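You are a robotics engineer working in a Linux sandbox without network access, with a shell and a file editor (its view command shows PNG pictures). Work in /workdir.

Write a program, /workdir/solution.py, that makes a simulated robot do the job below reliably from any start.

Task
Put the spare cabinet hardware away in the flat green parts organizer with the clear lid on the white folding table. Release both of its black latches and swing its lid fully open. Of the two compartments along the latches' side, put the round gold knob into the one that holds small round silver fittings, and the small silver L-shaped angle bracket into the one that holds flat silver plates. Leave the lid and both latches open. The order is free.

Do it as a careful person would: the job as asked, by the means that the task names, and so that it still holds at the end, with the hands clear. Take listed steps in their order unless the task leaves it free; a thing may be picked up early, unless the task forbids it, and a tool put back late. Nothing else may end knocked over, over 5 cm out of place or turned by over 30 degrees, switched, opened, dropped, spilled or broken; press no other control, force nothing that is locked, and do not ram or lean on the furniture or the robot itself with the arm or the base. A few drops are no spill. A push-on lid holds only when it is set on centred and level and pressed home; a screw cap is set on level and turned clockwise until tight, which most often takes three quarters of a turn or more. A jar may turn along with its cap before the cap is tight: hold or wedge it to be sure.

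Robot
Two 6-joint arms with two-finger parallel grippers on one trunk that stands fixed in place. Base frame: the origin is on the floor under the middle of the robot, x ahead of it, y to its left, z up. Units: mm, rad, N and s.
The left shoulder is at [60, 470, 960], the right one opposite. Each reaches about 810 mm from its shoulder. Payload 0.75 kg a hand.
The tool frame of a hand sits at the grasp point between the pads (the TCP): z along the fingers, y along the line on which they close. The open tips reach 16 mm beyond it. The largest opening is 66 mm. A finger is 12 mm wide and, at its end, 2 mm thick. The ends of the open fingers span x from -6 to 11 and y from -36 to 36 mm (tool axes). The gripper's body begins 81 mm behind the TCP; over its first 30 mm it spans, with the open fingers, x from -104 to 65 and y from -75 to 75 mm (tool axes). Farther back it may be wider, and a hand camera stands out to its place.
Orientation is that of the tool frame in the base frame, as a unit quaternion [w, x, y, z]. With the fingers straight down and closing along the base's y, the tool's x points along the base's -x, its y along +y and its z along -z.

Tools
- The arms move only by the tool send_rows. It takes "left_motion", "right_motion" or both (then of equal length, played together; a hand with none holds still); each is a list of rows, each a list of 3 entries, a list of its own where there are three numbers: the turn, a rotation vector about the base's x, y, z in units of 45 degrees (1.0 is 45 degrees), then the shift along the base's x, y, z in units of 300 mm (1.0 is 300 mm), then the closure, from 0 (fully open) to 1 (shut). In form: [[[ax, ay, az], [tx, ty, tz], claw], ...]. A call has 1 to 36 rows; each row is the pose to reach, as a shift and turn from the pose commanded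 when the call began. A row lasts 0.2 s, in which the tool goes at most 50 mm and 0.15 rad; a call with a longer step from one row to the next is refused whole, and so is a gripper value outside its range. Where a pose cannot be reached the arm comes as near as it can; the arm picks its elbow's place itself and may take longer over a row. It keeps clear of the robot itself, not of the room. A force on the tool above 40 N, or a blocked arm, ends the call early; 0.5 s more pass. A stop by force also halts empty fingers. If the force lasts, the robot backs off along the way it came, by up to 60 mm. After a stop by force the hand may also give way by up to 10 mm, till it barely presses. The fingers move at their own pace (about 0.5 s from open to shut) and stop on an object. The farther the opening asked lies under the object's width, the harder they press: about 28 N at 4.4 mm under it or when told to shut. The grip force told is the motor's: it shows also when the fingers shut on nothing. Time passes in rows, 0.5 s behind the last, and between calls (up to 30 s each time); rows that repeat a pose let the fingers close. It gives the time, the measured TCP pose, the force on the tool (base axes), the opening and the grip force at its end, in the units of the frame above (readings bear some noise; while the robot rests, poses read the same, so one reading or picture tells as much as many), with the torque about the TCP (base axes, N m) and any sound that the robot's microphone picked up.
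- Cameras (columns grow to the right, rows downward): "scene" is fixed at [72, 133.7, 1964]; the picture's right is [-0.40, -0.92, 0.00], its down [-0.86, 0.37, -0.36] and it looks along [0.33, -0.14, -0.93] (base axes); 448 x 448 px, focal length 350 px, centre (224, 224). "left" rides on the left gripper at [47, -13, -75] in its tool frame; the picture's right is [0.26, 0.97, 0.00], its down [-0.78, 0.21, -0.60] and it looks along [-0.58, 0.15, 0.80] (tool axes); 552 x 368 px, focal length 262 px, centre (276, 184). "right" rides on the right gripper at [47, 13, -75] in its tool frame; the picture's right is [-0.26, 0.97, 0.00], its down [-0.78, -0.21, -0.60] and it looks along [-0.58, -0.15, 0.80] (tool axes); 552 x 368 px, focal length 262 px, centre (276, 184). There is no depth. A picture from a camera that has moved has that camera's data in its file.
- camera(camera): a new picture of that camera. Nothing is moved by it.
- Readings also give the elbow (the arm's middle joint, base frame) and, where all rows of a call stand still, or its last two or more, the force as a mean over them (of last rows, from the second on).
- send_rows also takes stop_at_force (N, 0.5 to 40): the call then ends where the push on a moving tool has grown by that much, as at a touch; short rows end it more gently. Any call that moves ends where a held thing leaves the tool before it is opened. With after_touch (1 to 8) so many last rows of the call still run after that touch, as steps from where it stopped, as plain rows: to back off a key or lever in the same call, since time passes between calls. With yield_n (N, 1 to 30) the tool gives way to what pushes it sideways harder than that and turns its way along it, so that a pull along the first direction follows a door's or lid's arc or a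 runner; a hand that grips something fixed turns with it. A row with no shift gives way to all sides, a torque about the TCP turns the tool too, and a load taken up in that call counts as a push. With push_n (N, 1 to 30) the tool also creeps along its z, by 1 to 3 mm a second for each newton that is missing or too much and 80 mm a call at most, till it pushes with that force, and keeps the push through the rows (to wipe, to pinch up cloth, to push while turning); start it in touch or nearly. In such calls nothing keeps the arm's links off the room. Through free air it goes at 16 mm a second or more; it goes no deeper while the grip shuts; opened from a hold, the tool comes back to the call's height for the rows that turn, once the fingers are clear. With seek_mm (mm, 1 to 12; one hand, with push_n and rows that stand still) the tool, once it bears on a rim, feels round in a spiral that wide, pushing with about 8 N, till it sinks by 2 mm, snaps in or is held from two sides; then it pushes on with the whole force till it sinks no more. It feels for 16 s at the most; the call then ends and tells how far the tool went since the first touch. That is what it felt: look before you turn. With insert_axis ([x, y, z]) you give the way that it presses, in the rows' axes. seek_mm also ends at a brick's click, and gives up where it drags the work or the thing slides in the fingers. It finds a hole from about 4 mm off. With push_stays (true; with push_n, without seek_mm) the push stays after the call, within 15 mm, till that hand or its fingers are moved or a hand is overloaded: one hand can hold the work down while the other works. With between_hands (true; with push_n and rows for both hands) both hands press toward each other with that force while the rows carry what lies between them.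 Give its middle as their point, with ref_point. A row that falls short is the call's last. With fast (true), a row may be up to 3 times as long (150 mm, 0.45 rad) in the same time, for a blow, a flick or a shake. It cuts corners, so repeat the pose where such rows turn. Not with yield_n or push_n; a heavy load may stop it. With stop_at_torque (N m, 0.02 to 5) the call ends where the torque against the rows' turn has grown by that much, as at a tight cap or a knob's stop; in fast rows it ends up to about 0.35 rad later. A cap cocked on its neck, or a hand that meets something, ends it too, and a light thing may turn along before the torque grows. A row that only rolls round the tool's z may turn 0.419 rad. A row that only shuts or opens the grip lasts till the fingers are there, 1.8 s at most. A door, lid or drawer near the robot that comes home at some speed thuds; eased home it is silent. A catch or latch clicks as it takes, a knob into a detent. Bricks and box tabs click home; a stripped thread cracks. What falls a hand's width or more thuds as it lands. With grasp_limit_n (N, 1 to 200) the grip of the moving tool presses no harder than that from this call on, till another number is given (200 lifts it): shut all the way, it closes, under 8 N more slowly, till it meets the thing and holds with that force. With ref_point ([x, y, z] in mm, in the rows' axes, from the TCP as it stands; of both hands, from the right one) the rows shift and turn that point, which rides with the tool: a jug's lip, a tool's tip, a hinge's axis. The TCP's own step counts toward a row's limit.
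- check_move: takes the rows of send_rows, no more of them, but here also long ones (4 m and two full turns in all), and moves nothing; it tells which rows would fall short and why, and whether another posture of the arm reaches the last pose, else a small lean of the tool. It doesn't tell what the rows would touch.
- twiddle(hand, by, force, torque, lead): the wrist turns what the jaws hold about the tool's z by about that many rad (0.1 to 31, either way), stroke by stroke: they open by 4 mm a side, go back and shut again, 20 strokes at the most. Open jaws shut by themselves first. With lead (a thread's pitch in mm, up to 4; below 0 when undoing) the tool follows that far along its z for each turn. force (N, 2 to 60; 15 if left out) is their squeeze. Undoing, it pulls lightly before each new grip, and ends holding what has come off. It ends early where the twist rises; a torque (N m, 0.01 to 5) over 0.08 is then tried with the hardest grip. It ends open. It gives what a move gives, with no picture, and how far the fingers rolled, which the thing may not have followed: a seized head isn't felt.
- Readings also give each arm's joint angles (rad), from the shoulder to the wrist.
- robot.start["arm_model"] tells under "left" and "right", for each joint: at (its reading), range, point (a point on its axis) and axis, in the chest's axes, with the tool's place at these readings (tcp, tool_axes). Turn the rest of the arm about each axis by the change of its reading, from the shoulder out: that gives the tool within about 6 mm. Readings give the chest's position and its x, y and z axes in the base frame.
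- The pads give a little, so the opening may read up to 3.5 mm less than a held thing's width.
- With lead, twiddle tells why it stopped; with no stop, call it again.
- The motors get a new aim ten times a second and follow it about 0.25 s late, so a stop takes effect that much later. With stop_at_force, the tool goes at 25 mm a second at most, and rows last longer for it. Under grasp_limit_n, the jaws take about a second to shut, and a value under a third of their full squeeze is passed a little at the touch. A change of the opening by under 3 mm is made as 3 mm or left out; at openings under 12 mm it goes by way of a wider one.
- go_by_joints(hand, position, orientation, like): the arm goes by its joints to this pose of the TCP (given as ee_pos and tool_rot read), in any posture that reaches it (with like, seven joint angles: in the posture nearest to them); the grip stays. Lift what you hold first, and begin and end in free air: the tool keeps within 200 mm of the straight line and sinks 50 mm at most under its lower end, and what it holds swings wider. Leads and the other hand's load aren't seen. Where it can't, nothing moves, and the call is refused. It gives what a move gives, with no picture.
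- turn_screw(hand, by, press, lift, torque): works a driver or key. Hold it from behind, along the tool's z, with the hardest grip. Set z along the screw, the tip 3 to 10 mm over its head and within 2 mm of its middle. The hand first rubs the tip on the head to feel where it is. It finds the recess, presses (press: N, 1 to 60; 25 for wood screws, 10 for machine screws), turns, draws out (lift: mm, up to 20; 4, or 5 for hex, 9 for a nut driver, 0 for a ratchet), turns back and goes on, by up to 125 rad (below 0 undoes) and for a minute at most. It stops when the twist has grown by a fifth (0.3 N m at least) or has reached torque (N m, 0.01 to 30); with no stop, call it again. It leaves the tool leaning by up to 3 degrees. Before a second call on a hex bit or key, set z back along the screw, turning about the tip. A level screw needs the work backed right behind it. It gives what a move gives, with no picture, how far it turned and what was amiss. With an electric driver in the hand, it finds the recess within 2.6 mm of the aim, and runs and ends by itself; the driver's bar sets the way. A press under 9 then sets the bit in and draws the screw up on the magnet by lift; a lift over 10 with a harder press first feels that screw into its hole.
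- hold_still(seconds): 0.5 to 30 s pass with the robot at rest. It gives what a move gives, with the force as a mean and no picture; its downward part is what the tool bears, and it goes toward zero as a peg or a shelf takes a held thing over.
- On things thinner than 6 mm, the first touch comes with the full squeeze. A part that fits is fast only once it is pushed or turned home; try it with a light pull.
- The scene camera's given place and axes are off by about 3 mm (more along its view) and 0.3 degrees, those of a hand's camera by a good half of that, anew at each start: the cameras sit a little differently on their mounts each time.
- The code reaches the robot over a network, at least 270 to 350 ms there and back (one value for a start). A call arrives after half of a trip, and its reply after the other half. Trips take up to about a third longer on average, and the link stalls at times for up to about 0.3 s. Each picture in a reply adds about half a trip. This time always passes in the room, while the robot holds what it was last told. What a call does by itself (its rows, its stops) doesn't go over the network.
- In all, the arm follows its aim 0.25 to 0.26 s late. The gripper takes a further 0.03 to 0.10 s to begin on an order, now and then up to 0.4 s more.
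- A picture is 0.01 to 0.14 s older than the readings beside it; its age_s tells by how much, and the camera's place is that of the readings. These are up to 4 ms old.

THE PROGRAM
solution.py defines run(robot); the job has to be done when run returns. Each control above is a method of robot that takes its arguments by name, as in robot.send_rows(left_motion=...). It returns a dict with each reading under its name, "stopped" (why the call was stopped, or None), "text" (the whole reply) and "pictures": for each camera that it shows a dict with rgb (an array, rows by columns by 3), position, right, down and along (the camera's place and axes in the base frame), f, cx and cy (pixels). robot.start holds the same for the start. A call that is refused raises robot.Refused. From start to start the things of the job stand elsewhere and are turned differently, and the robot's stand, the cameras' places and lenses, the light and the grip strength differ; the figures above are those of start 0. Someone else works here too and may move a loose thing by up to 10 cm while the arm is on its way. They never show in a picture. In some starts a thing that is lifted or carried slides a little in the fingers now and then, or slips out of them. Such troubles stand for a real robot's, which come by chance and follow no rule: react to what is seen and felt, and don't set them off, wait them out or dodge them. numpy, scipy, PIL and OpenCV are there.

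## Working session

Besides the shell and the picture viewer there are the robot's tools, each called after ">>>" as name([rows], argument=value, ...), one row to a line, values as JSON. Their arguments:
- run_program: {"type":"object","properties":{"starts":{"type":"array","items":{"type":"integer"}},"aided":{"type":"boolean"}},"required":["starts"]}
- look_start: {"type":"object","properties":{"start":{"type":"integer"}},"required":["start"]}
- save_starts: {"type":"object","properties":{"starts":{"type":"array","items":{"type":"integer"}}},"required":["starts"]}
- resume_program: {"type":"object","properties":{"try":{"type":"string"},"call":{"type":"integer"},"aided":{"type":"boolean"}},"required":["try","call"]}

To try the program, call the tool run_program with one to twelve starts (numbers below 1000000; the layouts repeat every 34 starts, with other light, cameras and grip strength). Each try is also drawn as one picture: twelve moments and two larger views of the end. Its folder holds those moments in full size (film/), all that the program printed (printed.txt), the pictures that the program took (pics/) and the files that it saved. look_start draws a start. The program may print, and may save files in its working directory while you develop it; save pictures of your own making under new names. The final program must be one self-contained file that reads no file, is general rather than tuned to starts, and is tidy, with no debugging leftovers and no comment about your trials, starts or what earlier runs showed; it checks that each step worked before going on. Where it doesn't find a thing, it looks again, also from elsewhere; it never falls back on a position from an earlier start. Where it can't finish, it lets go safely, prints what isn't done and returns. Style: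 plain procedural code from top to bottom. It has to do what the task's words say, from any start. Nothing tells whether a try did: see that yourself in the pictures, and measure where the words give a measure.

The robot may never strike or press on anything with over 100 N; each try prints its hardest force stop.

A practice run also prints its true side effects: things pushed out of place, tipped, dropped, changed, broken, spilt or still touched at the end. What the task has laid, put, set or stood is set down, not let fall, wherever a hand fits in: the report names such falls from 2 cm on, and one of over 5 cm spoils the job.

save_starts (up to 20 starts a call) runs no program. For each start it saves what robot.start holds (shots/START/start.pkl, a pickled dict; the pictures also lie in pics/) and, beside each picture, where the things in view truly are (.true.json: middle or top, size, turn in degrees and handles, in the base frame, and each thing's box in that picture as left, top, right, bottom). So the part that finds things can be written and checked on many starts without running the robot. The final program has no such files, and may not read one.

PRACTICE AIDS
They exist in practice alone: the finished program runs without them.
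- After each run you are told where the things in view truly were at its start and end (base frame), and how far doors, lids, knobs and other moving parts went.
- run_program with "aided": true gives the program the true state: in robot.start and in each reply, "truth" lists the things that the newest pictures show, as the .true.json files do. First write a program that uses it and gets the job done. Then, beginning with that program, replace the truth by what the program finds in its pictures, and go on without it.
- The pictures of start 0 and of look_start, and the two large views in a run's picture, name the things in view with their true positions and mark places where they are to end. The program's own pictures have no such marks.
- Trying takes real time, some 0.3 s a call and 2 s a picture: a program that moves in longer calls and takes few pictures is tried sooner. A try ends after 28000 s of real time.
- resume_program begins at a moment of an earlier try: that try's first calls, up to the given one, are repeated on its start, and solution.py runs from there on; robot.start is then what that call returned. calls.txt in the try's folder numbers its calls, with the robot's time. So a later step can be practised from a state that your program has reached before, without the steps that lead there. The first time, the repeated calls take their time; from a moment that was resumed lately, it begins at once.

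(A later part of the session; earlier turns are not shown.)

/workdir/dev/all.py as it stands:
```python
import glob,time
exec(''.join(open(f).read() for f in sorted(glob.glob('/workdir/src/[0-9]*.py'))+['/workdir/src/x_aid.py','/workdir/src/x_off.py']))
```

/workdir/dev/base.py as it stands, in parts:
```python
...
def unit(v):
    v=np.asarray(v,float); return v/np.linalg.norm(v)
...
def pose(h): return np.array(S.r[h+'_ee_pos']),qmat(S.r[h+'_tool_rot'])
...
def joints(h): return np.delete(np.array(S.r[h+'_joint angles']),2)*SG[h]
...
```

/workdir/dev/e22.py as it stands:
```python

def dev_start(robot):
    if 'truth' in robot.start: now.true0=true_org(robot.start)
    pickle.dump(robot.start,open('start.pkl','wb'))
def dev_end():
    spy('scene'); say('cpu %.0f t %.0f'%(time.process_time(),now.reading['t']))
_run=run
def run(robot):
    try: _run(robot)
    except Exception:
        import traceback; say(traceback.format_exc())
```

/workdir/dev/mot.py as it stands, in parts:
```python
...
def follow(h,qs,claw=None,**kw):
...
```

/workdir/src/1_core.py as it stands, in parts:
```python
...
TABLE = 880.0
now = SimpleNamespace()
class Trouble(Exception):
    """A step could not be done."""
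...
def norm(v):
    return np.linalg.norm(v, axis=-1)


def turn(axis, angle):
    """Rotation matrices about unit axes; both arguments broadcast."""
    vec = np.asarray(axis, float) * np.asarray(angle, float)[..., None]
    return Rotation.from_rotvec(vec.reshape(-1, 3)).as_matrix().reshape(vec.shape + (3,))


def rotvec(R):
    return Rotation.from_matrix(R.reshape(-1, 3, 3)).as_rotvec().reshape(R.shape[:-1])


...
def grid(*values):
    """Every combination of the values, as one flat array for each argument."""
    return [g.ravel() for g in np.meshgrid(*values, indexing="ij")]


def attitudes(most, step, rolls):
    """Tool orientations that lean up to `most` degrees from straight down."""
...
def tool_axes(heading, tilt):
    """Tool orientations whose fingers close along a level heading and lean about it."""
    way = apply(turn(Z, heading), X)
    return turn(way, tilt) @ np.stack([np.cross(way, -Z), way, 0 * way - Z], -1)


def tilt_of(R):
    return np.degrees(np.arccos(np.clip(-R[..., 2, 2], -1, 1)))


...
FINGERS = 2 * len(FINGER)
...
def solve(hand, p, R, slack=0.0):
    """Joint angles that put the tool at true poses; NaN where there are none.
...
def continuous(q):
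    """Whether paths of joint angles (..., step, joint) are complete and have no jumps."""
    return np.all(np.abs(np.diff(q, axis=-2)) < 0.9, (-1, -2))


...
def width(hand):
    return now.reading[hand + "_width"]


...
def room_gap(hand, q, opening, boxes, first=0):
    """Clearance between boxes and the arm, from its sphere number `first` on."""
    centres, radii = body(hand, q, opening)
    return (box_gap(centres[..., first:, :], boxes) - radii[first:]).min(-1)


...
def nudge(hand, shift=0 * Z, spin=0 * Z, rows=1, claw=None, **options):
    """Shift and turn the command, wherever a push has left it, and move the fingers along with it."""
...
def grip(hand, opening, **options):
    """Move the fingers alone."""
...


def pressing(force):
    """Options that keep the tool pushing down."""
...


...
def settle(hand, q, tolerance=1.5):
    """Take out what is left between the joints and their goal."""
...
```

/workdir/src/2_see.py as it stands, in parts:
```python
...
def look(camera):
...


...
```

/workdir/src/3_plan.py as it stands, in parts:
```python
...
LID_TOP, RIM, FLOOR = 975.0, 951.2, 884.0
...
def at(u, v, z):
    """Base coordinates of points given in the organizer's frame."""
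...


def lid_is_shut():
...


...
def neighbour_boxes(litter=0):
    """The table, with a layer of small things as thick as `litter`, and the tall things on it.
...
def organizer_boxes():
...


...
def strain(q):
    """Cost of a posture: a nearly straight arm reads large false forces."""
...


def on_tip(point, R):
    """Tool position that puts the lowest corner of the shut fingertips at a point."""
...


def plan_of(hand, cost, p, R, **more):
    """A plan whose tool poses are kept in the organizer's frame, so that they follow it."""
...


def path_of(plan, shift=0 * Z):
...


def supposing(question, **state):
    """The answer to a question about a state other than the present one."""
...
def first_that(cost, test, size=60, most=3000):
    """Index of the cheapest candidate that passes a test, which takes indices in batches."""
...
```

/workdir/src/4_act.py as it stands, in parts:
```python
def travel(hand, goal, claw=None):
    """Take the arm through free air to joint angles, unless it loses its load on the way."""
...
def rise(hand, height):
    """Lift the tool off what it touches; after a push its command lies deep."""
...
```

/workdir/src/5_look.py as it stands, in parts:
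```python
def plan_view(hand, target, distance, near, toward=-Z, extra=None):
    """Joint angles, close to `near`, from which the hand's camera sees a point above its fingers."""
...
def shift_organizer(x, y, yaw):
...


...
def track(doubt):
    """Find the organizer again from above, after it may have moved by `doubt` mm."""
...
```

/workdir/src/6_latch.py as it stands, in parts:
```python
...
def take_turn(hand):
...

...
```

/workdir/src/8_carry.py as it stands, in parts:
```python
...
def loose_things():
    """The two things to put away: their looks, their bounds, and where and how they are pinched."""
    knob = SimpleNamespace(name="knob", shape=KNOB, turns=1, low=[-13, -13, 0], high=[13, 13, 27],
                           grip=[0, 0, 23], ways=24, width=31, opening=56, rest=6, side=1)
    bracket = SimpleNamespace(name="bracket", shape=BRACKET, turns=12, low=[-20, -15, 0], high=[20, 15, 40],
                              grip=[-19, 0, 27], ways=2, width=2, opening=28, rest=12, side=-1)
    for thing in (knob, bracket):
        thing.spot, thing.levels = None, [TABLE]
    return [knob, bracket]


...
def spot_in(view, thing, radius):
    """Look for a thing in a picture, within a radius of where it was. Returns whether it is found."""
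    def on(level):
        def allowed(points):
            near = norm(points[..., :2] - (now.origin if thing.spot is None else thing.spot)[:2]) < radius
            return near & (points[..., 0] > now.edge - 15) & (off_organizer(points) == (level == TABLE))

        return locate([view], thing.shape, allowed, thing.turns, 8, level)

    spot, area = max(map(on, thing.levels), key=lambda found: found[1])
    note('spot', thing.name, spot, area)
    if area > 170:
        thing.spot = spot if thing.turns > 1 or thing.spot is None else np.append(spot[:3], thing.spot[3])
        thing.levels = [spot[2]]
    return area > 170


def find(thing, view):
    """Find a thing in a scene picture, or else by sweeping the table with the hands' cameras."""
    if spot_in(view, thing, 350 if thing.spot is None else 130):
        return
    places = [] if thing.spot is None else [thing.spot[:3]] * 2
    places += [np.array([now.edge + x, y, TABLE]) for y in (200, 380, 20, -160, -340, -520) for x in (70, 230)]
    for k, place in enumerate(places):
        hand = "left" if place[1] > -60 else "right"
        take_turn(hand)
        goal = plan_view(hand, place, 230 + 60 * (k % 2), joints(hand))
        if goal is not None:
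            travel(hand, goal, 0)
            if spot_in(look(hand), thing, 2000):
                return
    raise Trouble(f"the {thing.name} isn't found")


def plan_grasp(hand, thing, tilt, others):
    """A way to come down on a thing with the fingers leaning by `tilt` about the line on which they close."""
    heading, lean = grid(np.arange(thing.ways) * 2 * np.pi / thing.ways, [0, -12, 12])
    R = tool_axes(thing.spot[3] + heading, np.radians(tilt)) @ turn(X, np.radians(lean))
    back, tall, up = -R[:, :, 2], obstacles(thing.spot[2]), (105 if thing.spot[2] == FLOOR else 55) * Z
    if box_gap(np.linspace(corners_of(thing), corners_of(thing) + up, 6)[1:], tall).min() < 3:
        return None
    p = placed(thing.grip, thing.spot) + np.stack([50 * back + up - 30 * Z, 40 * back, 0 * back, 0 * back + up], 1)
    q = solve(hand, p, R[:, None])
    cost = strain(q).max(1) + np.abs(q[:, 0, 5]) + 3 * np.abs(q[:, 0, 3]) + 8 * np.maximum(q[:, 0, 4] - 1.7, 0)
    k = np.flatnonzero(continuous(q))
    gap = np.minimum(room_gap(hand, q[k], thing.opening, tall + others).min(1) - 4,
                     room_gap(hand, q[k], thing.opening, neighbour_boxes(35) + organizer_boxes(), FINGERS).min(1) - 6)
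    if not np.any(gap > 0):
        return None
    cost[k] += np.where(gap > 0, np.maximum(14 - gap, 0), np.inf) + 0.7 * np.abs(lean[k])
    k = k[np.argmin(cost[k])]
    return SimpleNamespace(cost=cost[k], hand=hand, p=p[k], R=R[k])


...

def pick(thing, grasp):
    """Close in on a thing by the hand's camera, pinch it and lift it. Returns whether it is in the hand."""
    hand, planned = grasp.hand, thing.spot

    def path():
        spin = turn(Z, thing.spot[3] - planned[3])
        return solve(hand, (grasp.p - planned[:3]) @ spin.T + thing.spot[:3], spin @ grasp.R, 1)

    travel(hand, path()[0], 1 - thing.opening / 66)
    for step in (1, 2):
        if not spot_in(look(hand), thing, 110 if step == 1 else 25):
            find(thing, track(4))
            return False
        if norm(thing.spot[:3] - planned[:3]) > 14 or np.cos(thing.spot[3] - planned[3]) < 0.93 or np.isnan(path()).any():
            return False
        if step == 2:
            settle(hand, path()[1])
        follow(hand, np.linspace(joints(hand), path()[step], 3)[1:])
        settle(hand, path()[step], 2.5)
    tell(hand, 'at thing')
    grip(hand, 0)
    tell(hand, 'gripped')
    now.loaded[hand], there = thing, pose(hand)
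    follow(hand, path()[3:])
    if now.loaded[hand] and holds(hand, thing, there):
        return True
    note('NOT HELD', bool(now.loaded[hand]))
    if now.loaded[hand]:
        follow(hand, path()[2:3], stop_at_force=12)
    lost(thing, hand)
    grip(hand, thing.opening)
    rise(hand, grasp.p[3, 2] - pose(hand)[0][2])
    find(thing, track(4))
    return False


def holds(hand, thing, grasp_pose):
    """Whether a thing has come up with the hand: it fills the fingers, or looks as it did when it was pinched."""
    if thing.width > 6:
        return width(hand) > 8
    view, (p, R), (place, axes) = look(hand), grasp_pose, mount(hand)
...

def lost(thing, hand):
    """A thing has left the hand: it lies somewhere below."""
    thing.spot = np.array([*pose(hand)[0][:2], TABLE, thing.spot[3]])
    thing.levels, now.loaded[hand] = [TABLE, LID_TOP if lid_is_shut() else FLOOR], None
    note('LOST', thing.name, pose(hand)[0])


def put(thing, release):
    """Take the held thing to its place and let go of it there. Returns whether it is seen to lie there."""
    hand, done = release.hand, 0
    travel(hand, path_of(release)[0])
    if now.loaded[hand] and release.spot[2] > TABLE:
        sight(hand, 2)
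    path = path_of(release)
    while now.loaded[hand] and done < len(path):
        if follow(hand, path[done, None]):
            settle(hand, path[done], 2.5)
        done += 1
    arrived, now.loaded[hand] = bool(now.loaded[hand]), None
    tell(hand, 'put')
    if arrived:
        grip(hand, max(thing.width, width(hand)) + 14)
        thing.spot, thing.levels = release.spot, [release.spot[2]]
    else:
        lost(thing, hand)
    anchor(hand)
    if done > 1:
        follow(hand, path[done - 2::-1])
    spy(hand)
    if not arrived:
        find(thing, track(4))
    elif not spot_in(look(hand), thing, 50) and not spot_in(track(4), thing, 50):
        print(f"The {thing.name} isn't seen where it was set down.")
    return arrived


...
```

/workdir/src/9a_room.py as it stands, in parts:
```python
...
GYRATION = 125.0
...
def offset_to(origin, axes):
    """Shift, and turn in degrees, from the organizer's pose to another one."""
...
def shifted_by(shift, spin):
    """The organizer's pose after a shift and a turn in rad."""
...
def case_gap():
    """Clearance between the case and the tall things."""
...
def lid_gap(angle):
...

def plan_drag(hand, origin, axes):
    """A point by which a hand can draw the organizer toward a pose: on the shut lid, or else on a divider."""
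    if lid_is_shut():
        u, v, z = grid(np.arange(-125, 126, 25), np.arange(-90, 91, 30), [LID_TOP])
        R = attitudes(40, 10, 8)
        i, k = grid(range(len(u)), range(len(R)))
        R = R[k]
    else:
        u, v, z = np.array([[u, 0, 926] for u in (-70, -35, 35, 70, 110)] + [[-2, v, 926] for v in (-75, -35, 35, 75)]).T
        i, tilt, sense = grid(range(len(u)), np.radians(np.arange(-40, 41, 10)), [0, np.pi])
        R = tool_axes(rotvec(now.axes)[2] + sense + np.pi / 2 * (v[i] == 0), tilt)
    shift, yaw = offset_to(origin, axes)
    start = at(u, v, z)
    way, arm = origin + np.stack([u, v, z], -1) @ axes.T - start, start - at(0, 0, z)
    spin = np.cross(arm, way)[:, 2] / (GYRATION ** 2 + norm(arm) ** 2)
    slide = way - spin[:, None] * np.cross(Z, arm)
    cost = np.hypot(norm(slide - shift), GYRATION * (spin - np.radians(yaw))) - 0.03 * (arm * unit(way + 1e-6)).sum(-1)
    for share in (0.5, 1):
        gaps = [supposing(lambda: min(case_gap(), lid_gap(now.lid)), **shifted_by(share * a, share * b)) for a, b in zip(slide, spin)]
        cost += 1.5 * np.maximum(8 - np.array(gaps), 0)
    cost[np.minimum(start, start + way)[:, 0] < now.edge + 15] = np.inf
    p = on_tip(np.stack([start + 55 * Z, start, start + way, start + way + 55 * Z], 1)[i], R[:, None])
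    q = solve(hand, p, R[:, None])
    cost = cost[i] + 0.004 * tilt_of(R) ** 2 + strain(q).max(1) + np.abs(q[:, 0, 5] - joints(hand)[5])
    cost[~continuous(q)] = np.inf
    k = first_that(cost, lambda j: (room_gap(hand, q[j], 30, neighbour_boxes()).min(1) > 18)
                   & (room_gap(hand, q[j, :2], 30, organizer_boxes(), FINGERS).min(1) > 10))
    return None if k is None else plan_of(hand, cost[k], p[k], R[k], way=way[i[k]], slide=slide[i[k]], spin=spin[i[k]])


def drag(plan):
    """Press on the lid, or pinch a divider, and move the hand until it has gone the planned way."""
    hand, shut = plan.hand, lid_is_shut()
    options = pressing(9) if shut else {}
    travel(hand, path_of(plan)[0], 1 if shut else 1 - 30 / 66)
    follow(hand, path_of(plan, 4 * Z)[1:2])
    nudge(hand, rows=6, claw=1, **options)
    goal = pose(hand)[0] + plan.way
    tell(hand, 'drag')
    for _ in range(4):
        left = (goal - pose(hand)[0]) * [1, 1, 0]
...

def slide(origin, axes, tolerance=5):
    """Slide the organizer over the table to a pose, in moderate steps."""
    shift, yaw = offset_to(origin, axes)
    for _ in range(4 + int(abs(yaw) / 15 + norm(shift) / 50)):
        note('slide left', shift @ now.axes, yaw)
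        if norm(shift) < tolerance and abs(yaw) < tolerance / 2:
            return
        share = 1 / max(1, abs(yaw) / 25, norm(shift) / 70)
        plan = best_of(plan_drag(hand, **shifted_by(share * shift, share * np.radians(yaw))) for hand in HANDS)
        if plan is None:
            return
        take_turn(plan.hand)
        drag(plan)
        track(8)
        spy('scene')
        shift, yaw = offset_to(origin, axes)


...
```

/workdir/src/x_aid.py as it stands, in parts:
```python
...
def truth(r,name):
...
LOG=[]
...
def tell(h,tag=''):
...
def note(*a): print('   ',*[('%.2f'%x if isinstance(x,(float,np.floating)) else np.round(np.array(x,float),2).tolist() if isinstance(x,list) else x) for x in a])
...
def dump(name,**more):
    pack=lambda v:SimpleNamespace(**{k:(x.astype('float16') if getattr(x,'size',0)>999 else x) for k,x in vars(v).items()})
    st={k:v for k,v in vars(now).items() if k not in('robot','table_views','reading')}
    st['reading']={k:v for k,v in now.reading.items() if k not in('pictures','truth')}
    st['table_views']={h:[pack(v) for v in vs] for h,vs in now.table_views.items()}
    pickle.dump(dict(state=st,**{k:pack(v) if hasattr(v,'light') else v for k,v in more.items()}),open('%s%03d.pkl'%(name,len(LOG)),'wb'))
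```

View /workdir/dev/m.png

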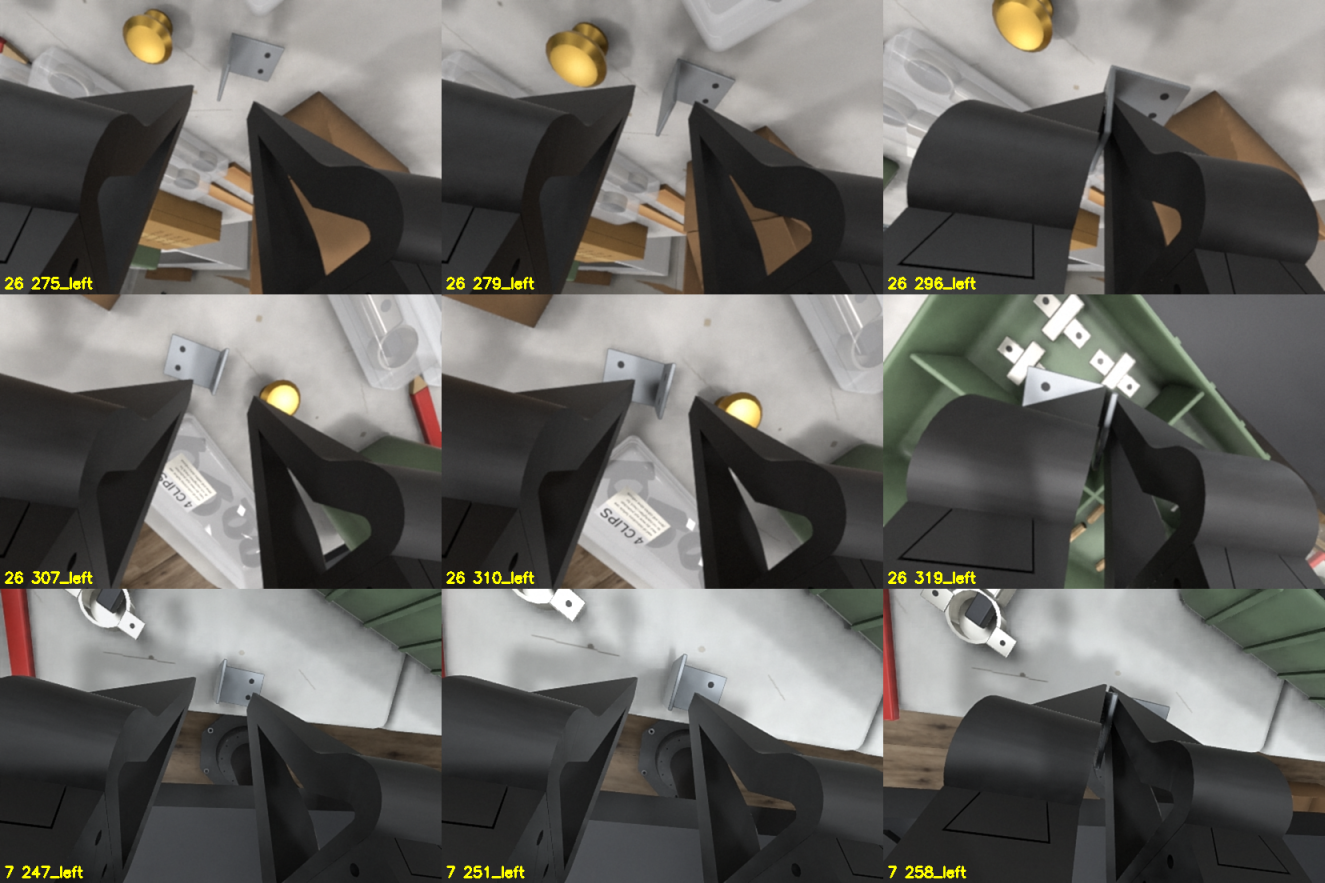

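```bash
cd /workdir; python - <<'E'
def sub(f,a,b,n=1):
    s=open(f).read(); assert s.count(a)>=1,(f,a); s=s.replace(a,b) if n==0 else s.replace(a,b,n); open(f,'w').write(s)
f='src/9a_room.py'
s=open(f).read()
i,j=s.index('def plan_drag('),s.index('def slide(')
s=s[:i]+'''def plan_drag(hand, origin, axes):
    """A point by which a hand can draw the organizer toward a pose.

    Under fingertips on the shut lid it swings round like a trailer; pinched by a divider, it turns with the hand.
    """
    shut, (shift, yaw) = lid_is_shut(), offset_to(origin, axes)
    if shut:
        u, v, z = grid(np.arange(-125, 126, 25), np.arange(-90, 91, 30), [LID_TOP])
        R = attitudes(40, 10, 8)
        i, k = grid(range(len(u)), range(len(R)))
        R = R[k]
    else:
        u, v, z = np.array([[u, 0, 926] for u in (-70, -35, 35, 70, 110)] + [[-2, v, 926] for v in (-75, -35, 35, 75)]).T
        i, tilt, sense = grid(range(len(u)), np.radians(np.arange(-40, 41, 10)), [0, np.pi])
        R = tool_axes(rotvec(now.axes)[2] + sense + np.pi / 2 * (v[i] == 0), tilt)
    start, twist = at(u, v, z), 0 if shut else np.radians(yaw)
    way, arm = origin + np.stack([u, v, z], -1) @ axes.T - start, start - at(0, 0, z)
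    if shut:
        spin = np.cross(arm, way)[:, 2] / (GYRATION ** 2 + norm(arm) ** 2)
        slide = way - spin[:, None] * np.cross(Z, arm)
        cost = np.hypot(norm(slide - shift), GYRATION * (spin - np.radians(yaw))) - 0.03 * (arm * unit(way + 1e-6)).sum(-1)
    else:
        spin, slide, cost = 0 * u + twist, 0 * arm + shift, 0.05 * norm(arm)
    for share in (0.5, 1):
        gaps = [supposing(lambda: min(case_gap(), lid_gap(now.lid)), **shifted_by(share * a, share * b)) for a, b in zip(slide, spin)]
        cost += 1.5 * np.maximum(8 - np.array(gaps), 0)
    cost[np.minimum(start, start + way)[:, 0] < now.edge + 15] = np.inf
    R = turn(Z, [0, 0, twist, twist]) @ R[:, None]
    p = on_tip(np.stack([start + 55 * Z, start, start + way, start + way + 55 * Z], 1)[i], R)
    q = solve(hand, p, R)
    cost = cost[i] + 0.004 * tilt_of(R[:, 0]) ** 2 + strain(q).max(1) + np.abs(q[:, 0, 5] - joints(hand)[5])
    cost[~continuous(q)] = np.inf
    k = first_that(cost, lambda j: (room_gap(hand, q[j], 30, neighbour_boxes()).min(1) > 18)
                   & (room_gap(hand, q[j, :2], 30, organizer_boxes(), FINGERS).min(1) > 10))
    if k is not None:
        return plan_of(hand, cost[k], p[k], R[k], way=p[k, 2] - p[k, 1], twist=twist, slide=slide[i[k]], spin=spin[i[k]])


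def drag(plan):
    """Press on the lid, or pinch a divider, and move the hand until it has gone the planned way."""
    hand, shut = plan.hand, lid_is_shut()
    options = pressing(9) if shut else {}
    travel(hand, path_of(plan)[0], 1 if shut else 1 - 30 / 66)
    follow(hand, path_of(plan, 4 * Z)[1:2])
    nudge(hand, rows=6, claw=1, **options)
    goal, attitude = pose(hand)[0] + plan.way, turn(Z, plan.twist) @ pose(hand)[1]
    tell(hand, 'drag')
    for _ in range(4):
        way = (goal - pose(hand)[0]) * [1, 1, 0]
        twist = 0 if shut else rotvec(attitude @ pose(hand)[1].T)[2]
        size = norm(way) + GYRATION * abs(twist)
        if size < 3 or not nudge(hand, way, twist * Z, int(size / 8) + 2, **options):
            break
    tell(hand, 'dragged')
    if not shut:
        nudge(hand, rows=2, claw=1 - 30 / 66)
    shift_organizer(*plan.slide[:2], plan.spin)
    rise(hand, 55)


'''+s[j:]
open(f,'w').write(s)
f='src/8_carry.py'
s=open(f).read()
i,j=s.index('def find('),s.index('def plan_grasp')
s=s[:i]+'''def peer(thing, place, distance, radius):
    """Look for a thing with a hand's camera from above a place. Returns whether it is found."""
    hand = "left" if place[1] > -60 else "right"
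    take_turn(hand)
    goal = plan_view(hand, place, distance, joints(hand))
    if goal is None:
        return False
    travel(hand, goal, 0)
    return spot_in(look(hand), thing, radius)


def find(thing, view):
    """Find a thing in a scene picture, or else by sweeping the table with the hands' cameras."""
    if spot_in(view, thing, 350 if thing.spot is None else 130):
        return
    places = [] if thing.spot is None else [thing.spot[:3]] * 2
    places += [np.array([now.edge + x, y, TABLE]) for y in (200, 380, 20, -160, -340, -520) for x in (70, 230)]
    for k, place in enumerate(places):
        if peer(thing, place, 230 + 60 * (k % 2), 2000):
            return
    raise Trouble(f"the {thing.name} isn't found")


'''+s[j:]
i,j=s.index('def pick('),s.index('def lost(')
s=s[:i]+'''def pick(thing, grasp):
    """Close in on a thing by the hand's camera, pinch it and lift it. Returns whether it is in the hand."""
    hand, planned = grasp.hand, thing.spot

    def path():
        spin = turn(Z, thing.spot[3] - planned[3])
        return solve(hand, (grasp.p - planned[:3]) @ spin.T + thing.spot[:3], spin @ grasp.R, 1)

    travel(hand, path()[0], 1 - thing.opening / 66)
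    if not spot_in(look(hand), thing, 110) and not thing.seen_elsewhere:
        find(thing, track(4))
        thing.seen_elsewhere = peer(thing, thing.spot[:3], 230, 30) or norm(thing.spot[:3] - planned[:3]) < 14
        return False
    for step in (1, 2):
        if norm(thing.spot[:3] - planned[:3]) > 14 or np.cos(thing.spot[3] - planned[3]) < 0.93 or np.isnan(path()).any():
            return False
        if step == 2:
            settle(hand, path()[1])
        follow(hand, np.linspace(joints(hand), path()[step], 3)[1:])
        settle(hand, path()[step], 2.5)
        if step == 1:
            spot_in(look(hand), thing, 25)
    tell(hand, 'at thing')
    grip(hand, 0)
    tell(hand, 'gripped')
    now.loaded[hand], thing.seen_elsewhere = thing, False
    if holds(hand):
        follow(hand, path()[3:])
    if holds(hand):
        return True
    note('NOT HELD', bool(now.loaded[hand]))
    lost(thing, hand)
    grip(hand, thing.opening)
    rise(hand, grasp.p[3, 2] + 10 - pose(hand)[0][2])
    find(thing, track(4))
    return False


def holds(hand):
    """Whether a hand still has its load: empty fingers shut all the way."""
    return bool(now.loaded[hand]) and width(hand) > 0.4


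'''+s[j:]
s=s.replace("thing.spot, thing.levels = None, [TABLE]","thing.spot, thing.levels, thing.seen_elsewhere = None, [TABLE], False")
s=s.replace("    if now.loaded[hand] and release.spot[2] > TABLE:","    if holds(hand) and release.spot[2] > TABLE:").replace("    while now.loaded[hand] and done","    while holds(hand) and done").replace("= bool(now.loaded[hand]), None","= holds(hand), None")
s=s.replace("    note('spot', thing.name, spot, area)\n","    note('spot', thing.name, spot, area)\n    dump_spot(view, thing, radius)\n")
open(f,'w').write(s)
open('src/x_aid.py','a').write('''
def dump_spot(view,thing,radius):
    if 'truth' not in now.robot.start or thing.name!='bracket': return
    x=truth(now.last_pic,'angle bracket')
    pickle.dump(dict(view={k:(v.astype('float16') if getattr(v,'size',0)>999 else v) for k,v in vars(view).items()},origin=now.origin,axes=now.axes,edge=now.edge,spot=thing.spot,levels=thing.levels,radius=radius,true=x),open('spot%03d.pkl'%len(LOG),'wb'))
''')
sub('src/x_aid.py',"if k not in('robot','table_views','reading')","if k not in('robot','table_views','reading','last_pic')")
open('src/x_off.py','a').write("def dump_spot(*a): pass\n")
sub('dev/e22.py',"def dev_end","""    class Wrap:
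        def __getattr__(s,k): return getattr(robot,k)
        def camera(s,**k): now.last_pic=robot.camera(**k); return now.last_pic
    now.robot=Wrap(); now.last_pic=robot.start
def dev_end""")
E
./mk e22; du -sh runs
```

```text
922M	runs
```

>>> run_program(starts=[37,60,2,4,5,18], aided=true)

```text
start 37: the program ran to its end; ended at 613 s after 340 calls; force stops 6, the hardest at 69 N; side effects: impact driver was pushed out of place; organizer was pushed out of place; picture: runs/031_start37/film.png
truly, at the start (base frame, mm): organizer left latch middle [600.0, -196.0, 957.0], turned to 0.0 degrees (shut 0.0, open 60.0); organizer right latch middle [518.0, -96.0, 957.0], turned to 0.0 degrees (shut 0.0, open 60.0); organizer lid middle [437.0, -246.0, 970.0], turned to -0.0 degrees (shut 0.0, open 105.0); brass cabinet knob middle [444.0, 15.0, 893.0], turned -28.0 degrees; organizer's front right compartment top [458.0, -155.0, 884.0], turned 131.0 degrees; angle bracket middle [345.0, 3.0, 900.0], turned -180.0 degrees; organizer's front left compartment top [531.0, -243.0, 884.0], turned 131.0 degrees; impact driver middle [430.0, -500.0, 1018.0], turned 10.0 degrees; impact driver chuck middle [509.0, -486.0, 1071.0], turned to 0.0 degrees (shut 0.0, open 360.0); impact driver battery middle [435.0, -499.0, 908.0], turned 10.0 degrees; door damper middle [390.0, -364.0, 891.0], turned 131.0 degrees; plinth clip pack middle [450.0, 390.0, 896.0], turned 0.0 degrees; impact driver battery release catch middle [494.0, -489.0, 908.0], turned to -0.0 degrees (shut 0.0, open 14.0); green parts cup middle [370.0, 260.0, 935.0], turned -90.0 degrees; fluted dowel middle [330.0, -291.0, 889.0], turned 134.0 degrees; door damper middle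 [439.0, -324.0, 891.0], turned 133.0 degrees
truly, at the end (base frame, mm): organizer left latch middle [449.0, -172.0, 941.0], turned to 60.0 degrees (shut 0.0, open 60.0); organizer right latch middle [320.0, -181.0, 941.0], turned to 60.0 degrees (shut 0.0, open 60.0); organizer lid middle [399.0, -362.0, 970.0], turned to -0.0 degrees (shut 0.0, open 105.0); brass cabinet knob middle [341.0, -301.0, 897.0], turned 71.0 degrees; organizer's front right compartment top [336.0, -292.0, 884.0], turned -174.0 degrees; angle bracket middle [451.0, -283.0, 906.0], turned -74.0 degrees; organizer's front left compartment top [450.0, -283.0, 884.0], turned -174.0 degrees; impact driver middle [446.0, -554.0, 1018.0], turned 4.0 degrees; impact driver chuck middle [526.0, -548.0, 1071.0], turned to 0.0 degrees (shut 0.0, open 360.0); fluted dowel middle [321.0, -476.0, 889.0], turned -177.0 degrees; fluted dowel middle [369.0, -475.0, 889.0], turned -172.0 degrees; twist drill bit middle [350.0, -670.0, 884.0], turned -90.0 degrees; impact driver battery middle [451.0, -553.0, 908.0], turned 4.0 degrees; fluted dowel middle [366.0, -413.0, 889.0], turned -173.0 degrees; parts organizer middle [399.0, -359.0, 916.0], turned -176.0 degrees; door damper middle [468.0, -471.0, 891.0], turned -174.0 degrees
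truly, parts that move: organizer left latch turns from 0 (shut) to 60 (open) degrees: 0 at the start, 0 to 60 on the way, 60 at the end; organizer right latch turns from 0 (shut) to 60 (open) degrees: 0 at the start, 0 to 60 on the way, 60 at the end; organizer lid turns from 0 (shut) to 105 (open) degrees: -0 at the start, -0 to 105 on the way, -0 at the end; impact driver chuck turns from 0 (shut) to 360 (open) degrees: 0 at the start, 0 to 0 on the way, 0 at the end; impact driver battery release catch turns from 0 (shut) to 14 (open) degrees: -0 at the start, -0 to -0 on the way, -0 at the end; impact driver direction switch slides from 0 (shut) to 7 (open) mm: 0 at the start, 0 to 0 on the way, 0 at the end
TROUBLE the right arm is stopped on its way
TROUBLE the organizer isn't found
TROUBLE the organizer isn't found
cpu 92 t 612

start 60: the program ran to its end; ended at 605 s after 293 calls; force stops 0; side effects: none; picture: runs/031_start60/film.png
truly, at the start (base frame, mm): organizer left latch middle [478.0, -144.0, 957.0], turned to 0.0 degrees (shut 0.0, open 60.0); organizer right latch middle [559.0, -43.0, 957.0], turned to 0.0 degrees (shut 0.0, open 60.0); organizer lid middle [395.0, 5.0, 970.0], turned to -0.0 degrees (shut 0.0, open 105.0); brass cabinet knob middle [364.0, 255.0, 893.0], turned -137.0 degrees; angle bracket middle [288.0, 237.0, 900.0], turned 34.0 degrees; organizer's front left compartment top [417.0, -86.0, 884.0], turned 53.0 degrees; green parts cup middle [320.0, 510.0, 935.0], turned -90.0 degrees; lid middle [550.0, -440.0, 1120.0], turned -90.0 degrees; impact driver middle [380.0, -250.0, 1018.0], turned 10.0 degrees; cam fitting middle [304.0, 496.0, 890.0], turned -88.0 degrees; cam fitting middle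 [336.0, 494.0, 890.0], turned -93.0 degrees; cam fitting middle [305.0, 525.0, 890.0], turned -95.0 degrees; cam fitting middle [335.0, 525.0, 890.0], turned -93.0 degrees; carpenter pencil middle [317.0, 430.0, 883.0], turned 0.0 degrees; twist drill bit middle [300.0, -420.0, 884.0], turned -90.0 degrees; impact driver chuck middle [459.0, -236.0, 1071.0], turned to 0.0 degrees (shut 0.0, open 360.0)
truly, at the end (base frame, mm): organizer left latch middle [428.0, -171.0, 941.0], turned to 60.0 degrees (shut 0.0, open 60.0); organizer right latch middle [534.0, -96.0, 941.0], turned to 60.0 degrees (shut 0.0, open 60.0); organizer lid middle [246.0, 195.0, 1105.0], turned to 105.0 degrees (shut 0.0, open 105.0); brass cabinet knob middle [460.0, -5.0, 897.0], turned -130.0 degrees; organizer's front right compartment top [462.0, -10.0, 884.0], turned 38.0 degrees; angle bracket middle [377.0, -71.0, 906.0], turned 1.0 degrees; organizer's front left compartment top [370.0, -76.0, 884.0], turned 38.0 degrees; green parts cup middle [320.0, 510.0, 935.0], turned -90.0 degrees; carpenter pencil middle [318.0, 430.0, 883.0], turned 0.0 degrees; plinth clip pack middle [400.0, 640.0, 896.0], turned 0.0 degrees; twist drill bit middle [300.0, -420.0, 884.0], turned -90.0 degrees; lid middle [550.0, -440.0, 1120.0], turned -90.0 degrees; cup hinge middle [350.0, 350.0, 888.0], turned -30.0 degrees; impact driver middle [380.0, -250.0, 1018.0], turned 10.0 degrees; water bottle middle [550.0, -440.0, 1001.0], turned -90.0 degrees; hinge pack middle [510.0, 425.0, 919.0], turned 9.0 degrees
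truly, parts that move: organizer left latch turns from 0 (shut) to 60 (open) degrees: 0 at the start, 0 to 60 on the way, 60 at the end; organizer right latch turns from 0 (shut) to 60 (open) degrees: 0 at the start, 0 to 60 on the way, 60 at the end; organizer lid turns from 0 (shut) to 105 (open) degrees: -0 at the start, -0 to 105 on the way, 105 at the end; impact driver chuck turns from 0 (shut) to 360 (open) degrees: 0 at the start, 0 to 0 on the way, 0 at the end; open hinge carton front flap turns from 0 (shut) to 120 (open) degrees: 62 at the start, 61 to 62 on the way, 61 at the end; open hinge carton right flap turns from 0 (shut) to 120 (open) degrees: 92 at the start, 92 to 92.1 on the way, 92.1 at the end; impact driver battery release catch turns from 0 (shut) to 14 (open) degrees: -0 at the start, -0 to -0 on the way, -0 at the end; impact driver direction switch slides from 0 (shut) to 7 (open) mm: 0 at the start, 0 to 0 on the way, 0 at the end
cpu 124 t 603

start 2: the program ran to its end; ended at 508 s after 257 calls; force stops 0; side effects: none; picture: runs/031_start2/film.png
truly, at the start (base frame, mm): organizer left latch middle [550.0, -3.0, 957.0], turned to 0.0 degrees (shut 0.0, open 60.0); organizer right latch middle [421.0, 12.0, 957.0], turned to 0.0 degrees (shut 0.0, open 60.0); organizer lid middle [467.0, -152.0, 970.0], turned to -0.0 degrees (shut 0.0, open 105.0); brass cabinet knob middle [387.0, 104.0, 893.0], turned -83.0 degrees; organizer's front right compartment top [419.0, -72.0, 884.0], turned 175.0 degrees; angle bracket middle [303.0, 110.0, 900.0], turned 112.0 degrees; organizer's front left compartment top [533.0, -85.0, 884.0], turned 175.0 degrees; impact driver middle [380.0, -400.0, 1018.0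], turned 10.0 degrees; impact driver chuck middle [459.0, -386.0, 1071.0], turned to 0.0 degrees (shut 0.0, open 360.0); green parts cup middle [320.0, 360.0, 935.0], turned -90.0 degrees; impact driver battery middle [385.0, -399.0, 908.0], turned 10.0 degrees; lid middle [550.0, -590.0, 1120.0], turned -90.0 degrees; plinth clip pack middle [400.0, 490.0, 896.0], turned 0.0 degrees; cam fitting middle [305.0, 375.0, 890.0], turned -95.0 degrees; cam fitting middle [335.0, 375.0, 890.0], turned -93.0 degrees; twist drill bit middle [300.0, -570.0, 884.0], turned -90.0 degrees
truly, at the end (base frame, mm): organizer left latch middle [532.0, 64.0, 941.0], turned to 60.0 degrees (shut 0.0, open 60.0); organizer right latch middle [402.0, 61.0, 941.0], turned to 60.0 degrees (shut 0.0, open 60.0); organizer lid middle [474.0, -339.0, 1106.0], turned to 104.0 degrees (shut 0.0, open 105.0); brass cabinet knob middle [412.0, -28.0, 897.0], turned -76.0 degrees; organizer's front right compartment top [412.0, -50.0, 884.0], turned -177.0 degrees; angle bracket middle [506.0, -40.0, 907.0], turned 6.0 degrees; organizer's front left compartment top [526.0, -48.0, 884.0], turned -177.0 degrees; impact driver middle [380.0, -401.0, 1018.0], turned 9.0 degrees; impact driver direction switch middle [392.0, -403.0, 1039.0], slid to 0.0 (shut 0.0, open 7.0); impact driver chuck middle [459.0, -389.0, 1071.0], turned to 0.0 degrees (shut 0.0, open 360.0); twist drill bit middle [300.0, -570.0, 884.0], turned -90.0 degrees; green parts cup middle [320.0, 360.0, 935.0], turned -90.0 degrees; impact driver battery middle [385.0, -400.0, 908.0], turned 9.0 degrees; water bottle middle [550.0, -590.0, 1001.0], turned -90.0 degrees; cam fitting middle [336.0, 344.0, 890.0], turned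 -93.0 degrees; impact driver battery release catch middle [445.0, -391.0, 908.0], turned to -0.0 degrees (shut 0.0, open 14.0)
truly, parts that move: organizer left latch turns from 0 (shut) to 60 (open) degrees: 0 at the start, 0 to 60 on the way, 60 at the end; organizer right latch turns from 0 (shut) to 60 (open) degrees: 0 at the start, 0 to 60 on the way, 60 at the end; organizer lid turns from 0 (shut) to 105 (open) degrees: -0 at the start, -0 to 104 on the way, 104 at the end; impact driver chuck turns from 0 (shut) to 360 (open) degrees: 0 at the start, 0 to 0 on the way, 0 at the end; impact driver battery release catch turns from 0 (shut) to 14 (open) degrees: -0 at the start, -0 to -0 on the way, -0 at the end; impact driver direction switch slides from 0 (shut) to 7 (open) mm: 0 at the start, 0 to 0 on the way, 0 at the end
cpu 102 t 506

start 4: the program ran to its end; ended at 393 s after 215 calls; force stops 0; side effects: none; picture: runs/031_start4/film.png
truly, at the start (base frame, mm): organizer left latch middle [362.0, -49.0, 957.0], turned to 0.0 degrees (shut 0.0, open 60.0); organizer right latch middle [484.0, -93.0, 957.0], turned to 0.0 degrees (shut 0.0, open 60.0); organizer lid middle [476.0, 77.0, 970.0], turned to -0.0 degrees (shut 0.0, open 105.0); brass cabinet knob middle [393.0, 317.0, 893.0], turned 60.0 degrees; organizer's front right compartment top [505.0, -12.0, 884.0], turned -18.0 degrees; angle bracket middle [340.0, 320.0, 900.0], turned -90.0 degrees; organizer's front left compartment top [397.0, 27.0, 884.0], turned -18.0 degrees; green parts cup middle [370.0, 560.0, 935.0], turned -90.0 degrees; carpenter pencil middle [367.0, 480.0, 883.0], turned 0.0 degrees; cam fitting middle [354.0, 546.0, 890.0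], turned -88.0 degrees; cam fitting middle [386.0, 544.0, 890.0], turned -93.0 degrees; cam fitting middle [355.0, 575.0, 890.0], turned -95.0 degrees; twist drill bit middle [350.0, -370.0, 884.0], turned -90.0 degrees; cup hinge middle [400.0, 400.0, 888.0], turned -30.0 degrees; cam fitting middle [385.0, 575.0, 890.0], turned -93.0 degrees; lid middle [600.0, -390.0, 1120.0], turned -90.0 degrees
truly, at the end (base frame, mm): organizer left latch middle [305.0, -12.0, 944.0], turned to 53.0 degrees (shut 0.0, open 60.0); organizer right latch middle [411.0, -87.0, 941.0], turned to 60.0 degrees (shut 0.0, open 60.0); organizer lid middle [581.0, 280.0, 1107.0], turned to 103.2 degrees (shut 0.0, open 105.0); brass cabinet knob middle [469.0, 11.0, 897.0], turned 54.0 degrees; organizer's front right compartment top [467.0, 10.0, 884.0], turned -32.0 degrees; angle bracket middle [369.0, 74.0, 906.0], turned -133.0 degrees; organizer's front left compartment top [373.0, 74.0, 884.0], turned -32.0 degrees; green parts cup middle [370.0, 560.0, 935.0], turned -90.0 degrees; cam fitting middle [355.0, 575.0, 890.0], turned -95.0 degrees; cam fitting middle [385.0, 575.0, 890.0], turned -93.0 degrees; carpenter pencil middle [368.0, 480.0, 883.0], turned 0.0 degrees; cup hinge middle [400.0, 400.0, 888.0], turned -30.0 degrees; hinge pack middle [560.0, 475.0, 919.0], turned 9.0 degrees; hinge pack middle [540.0, 452.0, 893.0], turned 1.0 degrees; impact driver middle [430.0, -200.0, 1018.0], turned 10.0 degrees
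truly, parts that move: organizer left latch turns from 0 (shut) to 60 (open) degrees: 0 at the start, 0 to 60 on the way, 53 at the end; organizer right latch turns from 0 (shut) to 60 (open) degrees: 0 at the start, 0 to 60 on the way, 60 at the end; organizer lid turns from 0 (shut) to 105 (open) degrees: -0 at the start, -0 to 103.2 on the way, 103.2 at the end; impact driver chuck turns from 0 (shut) to 360 (open) degrees: 0 at the start, 0 to 0 on the way, 0 at the end; impact driver battery release catch turns from 0 (shut) to 14 (open) degrees: -0 at the start, -0 to -0 on the way, -0 at the end; impact driver direction switch slides from 0 (shut) to 7 (open) mm: 0 at the start, 0 to 0 on the way, 0 at the end; impact driver trigger slides from 0 (shut) to 8 (open) mm: -0 at the start, -0 to -0 on the way, -0 at the end
cpu 93 t 391

start 5: the program ran to its end; ended at 495 s after 275 calls; force stops 0; side effects: none; picture: runs/031_start5/film.png
truly, at the start (base frame, mm): organizer left latch middle [538.0, 50.0, 957.0], turned to 0.0 degrees (shut 0.0, open 60.0); organizer right latch middle [409.0, 42.0, 957.0], turned to 0.0 degrees (shut 0.0, open 60.0); organizer lid middle [483.0, -111.0, 970.0], turned to -0.0 degrees (shut 0.0, open 105.0); brass cabinet knob middle [393.0, 126.0, 893.0], turned 7.0 degrees; angle bracket middle [324.0, 111.0, 900.0], turned -96.0 degrees; organizer's front left compartment top [535.0, -34.0, 884.0], turned -175.0 degrees; impact driver middle [430.0, -400.0, 1018.0], turned 10.0 degrees; impact driver trigger middle [463.0, -394.0, 1025.0], slid to -0.0 (shut 0.0, open 8.0); impact driver chuck middle [509.0, -386.0, 1071.0], turned to 0.0 degrees (shut 0.0, open 360.0); green parts cup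 middle [370.0, 360.0, 935.0], turned -90.0 degrees; cam fitting middle [355.0, 375.0, 890.0], turned -95.0 degrees; impact driver battery middle [435.0, -399.0, 908.0], turned 10.0 degrees; twist drill bit middle [350.0, -570.0, 884.0], turned -90.0 degrees; cam fitting middle [385.0, 375.0, 890.0], turned -93.0 degrees; plinth clip pack middle [450.0, 490.0, 896.0], turned 0.0 degrees; cam fitting middle [354.0, 346.0, 890.0], turned -88.0 degrees
truly, at the end (base frame, mm): organizer left latch middle [487.0, 109.0, 941.0], turned to 60.0 degrees (shut 0.0, open 60.0); organizer right latch middle [360.0, 81.0, 941.0], turned to 60.0 degrees (shut 0.0, open 60.0); organizer lid middle [510.0, -300.0, 1105.0], turned to 105.0 degrees (shut 0.0, open 105.0); brass cabinet knob middle [386.0, -27.0, 897.0], turned -99.0 degrees; organizer's front right compartment top [392.0, -26.0, 884.0], turned -166.0 degrees; angle bracket middle [508.0, -8.0, 909.0], turned -124.0 degrees; organizer's front left compartment top [503.0, -2.0, 884.0], turned -166.0 degrees; impact driver middle [430.0, -400.0, 1018.0], turned 10.0 degrees; impact driver direction switch middle [441.0, -402.0, 1039.0], slid to 0.0 (shut 0.0, open 7.0); twist drill bit middle [350.0, -570.0, 884.0], turned -90.0 degrees; impact driver chuck middle [509.0, -386.0, 1071.0], turned to 0.0 degrees (shut 0.0, open 360.0); impact driver battery middle [435.0, -399.0, 908.0], turned 10.0 degrees; water bottle middle [600.0, -590.0, 1001.0], turned -90.0 degrees; impact driver battery release catch middle [494.0, -389.0, 908.0], turned to -0.0 degrees (shut 0.0, open 14.0)
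truly, parts that move: organizer left latch turns from 0 (shut) to 60 (open) degrees: 0 at the start, 0 to 60 on the way, 60 at the end; organizer right latch turns from 0 (shut) to 60 (open) degrees: 0 at the start, 0 to 60 on the way, 60 at the end; organizer lid turns from 0 (shut) to 105 (open) degrees: -0 at the start, -0 to 105 on the way, 105 at the end; impact driver trigger slides from 0 (shut) to 8 (open) mm: -0 at the start, -0 to -0 on the way, -0 at the end; impact driver chuck turns from 0 (shut) to 360 (open) degrees: 0 at the start, 0 to 0 on the way, 0 at the end; impact driver battery release catch turns from 0 (shut) to 14 (open) degrees: -0 at the start, -0 to -0 on the way, -0 at the end; impact driver direction switch slides from 0 (shut) to 7 (open) mm: 0 at the start, 0 to 0 on the way, 0 at the end; open hinge carton front flap turns from 0 (shut) to 120 (open) degrees: 62 at the start, 61.3 to 62 on the way, 61.3 at the end
cpu 126 t 493

start 18: the program ran to its end; ended at 269 s after 184 calls; force stops 0; side effects: none; picture: runs/031_start18/film.png
truly, at the start (base frame, mm): organizer left latch middle [261.0, 158.0, 957.0], turned to 0.0 degrees (shut 0.0, open 60.0); organizer right latch middle [305.0, 36.0, 957.0], turned to 0.0 degrees (shut 0.0, open 60.0); organizer lid middle [431.0, 151.0, 970.0], turned to -0.0 degrees (shut 0.0, open 105.0); brass cabinet knob middle [459.0, 429.0, 893.0], turned 104.0 degrees; organizer's front right compartment top [381.0, 72.0, 884.0], turned -68.0 degrees; angle bracket middle [381.0, 369.0, 900.0], turned -116.0 degrees; organizer's front left compartment top [342.0, 179.0, 884.0], turned -68.0 degrees; cup hinge middle [400.0, 500.0, 888.0], turned -30.0 degrees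; carpenter pencil middle [367.0, 580.0, 883.0], turned 0.0 degrees; green parts cup middle [370.0, 660.0, 935.0], turned -90.0 degrees; cam fitting middle [355.0, 675.0, 890.0], turned -95.0 degrees; twist drill bit middle [350.0, -270.0, 884.0], turned -90.0 degrees; cam fitting middle [385.0, 675.0, 890.0], turned -93.0 degrees; hinge pack middle [540.0, 552.0, 893.0], turned 1.0 degrees; hinge pack middle [560.0, 575.0, 919.0], turned 9.0 degrees; hinge mounting plate middle [363.0, 213.0, 889.0], turned -65.0 degrees
truly, at the end (base frame, mm): organizer left latch middle [220.0, 160.0, 941.0], turned to 60.0 degrees (shut 0.0, open 60.0); organizer right latch middle [249.0, 33.0, 941.0], turned to 60.0 degrees (shut 0.0, open 60.0); organizer lid middle [628.0, 186.0, 1105.0], turned to 105.0 degrees (shut 0.0, open 105.0); brass cabinet knob middle [350.0, 64.0, 897.0], turned 60.0 degrees; organizer's front right compartment top [356.0, 66.0, 884.0], turned -75.0 degrees; angle bracket middle [335.0, 173.0, 909.0], turned -133.0 degrees; organizer's front left compartment top [330.0, 177.0, 884.0], turned -75.0 degrees; green parts cup middle [370.0, 660.0, 935.0], turned -90.0 degrees; carpenter pencil middle [367.0, 580.0, 883.0], turned 0.0 degrees; cam fitting middle [385.0, 675.0, 890.0], turned -93.0 degrees; cup hinge middle [400.0, 500.0, 888.0], turned -30.0 degrees; plinth clip pack middle [450.0, 790.0, 896.0], turned 0.0 degrees; hinge pack middle [560.0, 575.0, 919.0], turned 9.0 degrees; hinge pack middle [540.0, 552.0, 893.0], turned 1.0 degrees; twist drill bit middle [350.0, -270.0, 884.0], turned -90.0 degrees
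truly, parts that move: organizer left latch turns from 0 (shut) to 60 (open) degrees: 0 at the start, 0 to 60 on the way, 60 at the end; organizer right latch turns from 0 (shut) to 60 (open) degrees: 0 at the start, 0 to 60 on the way, 60 at the end; organizer lid turns from 0 (shut) to 105 (open) degrees: -0 at the start, -0 to 105 on the way, 105 at the end; impact driver chuck turns from 0 (shut) to 360 (open) degrees: 0 at the start, 0 to 0 on the way, 0 at the end; impact driver direction switch slides from 0 (shut) to 7 (open) mm: 0 at the start, 0 to 0 on the way, 0 at the end; impact driver trigger slides from 0 (shut) to 8 (open) mm: -0 at the start, -0 to -0 on the way, -0 at the end
cpu 21 t 267
```

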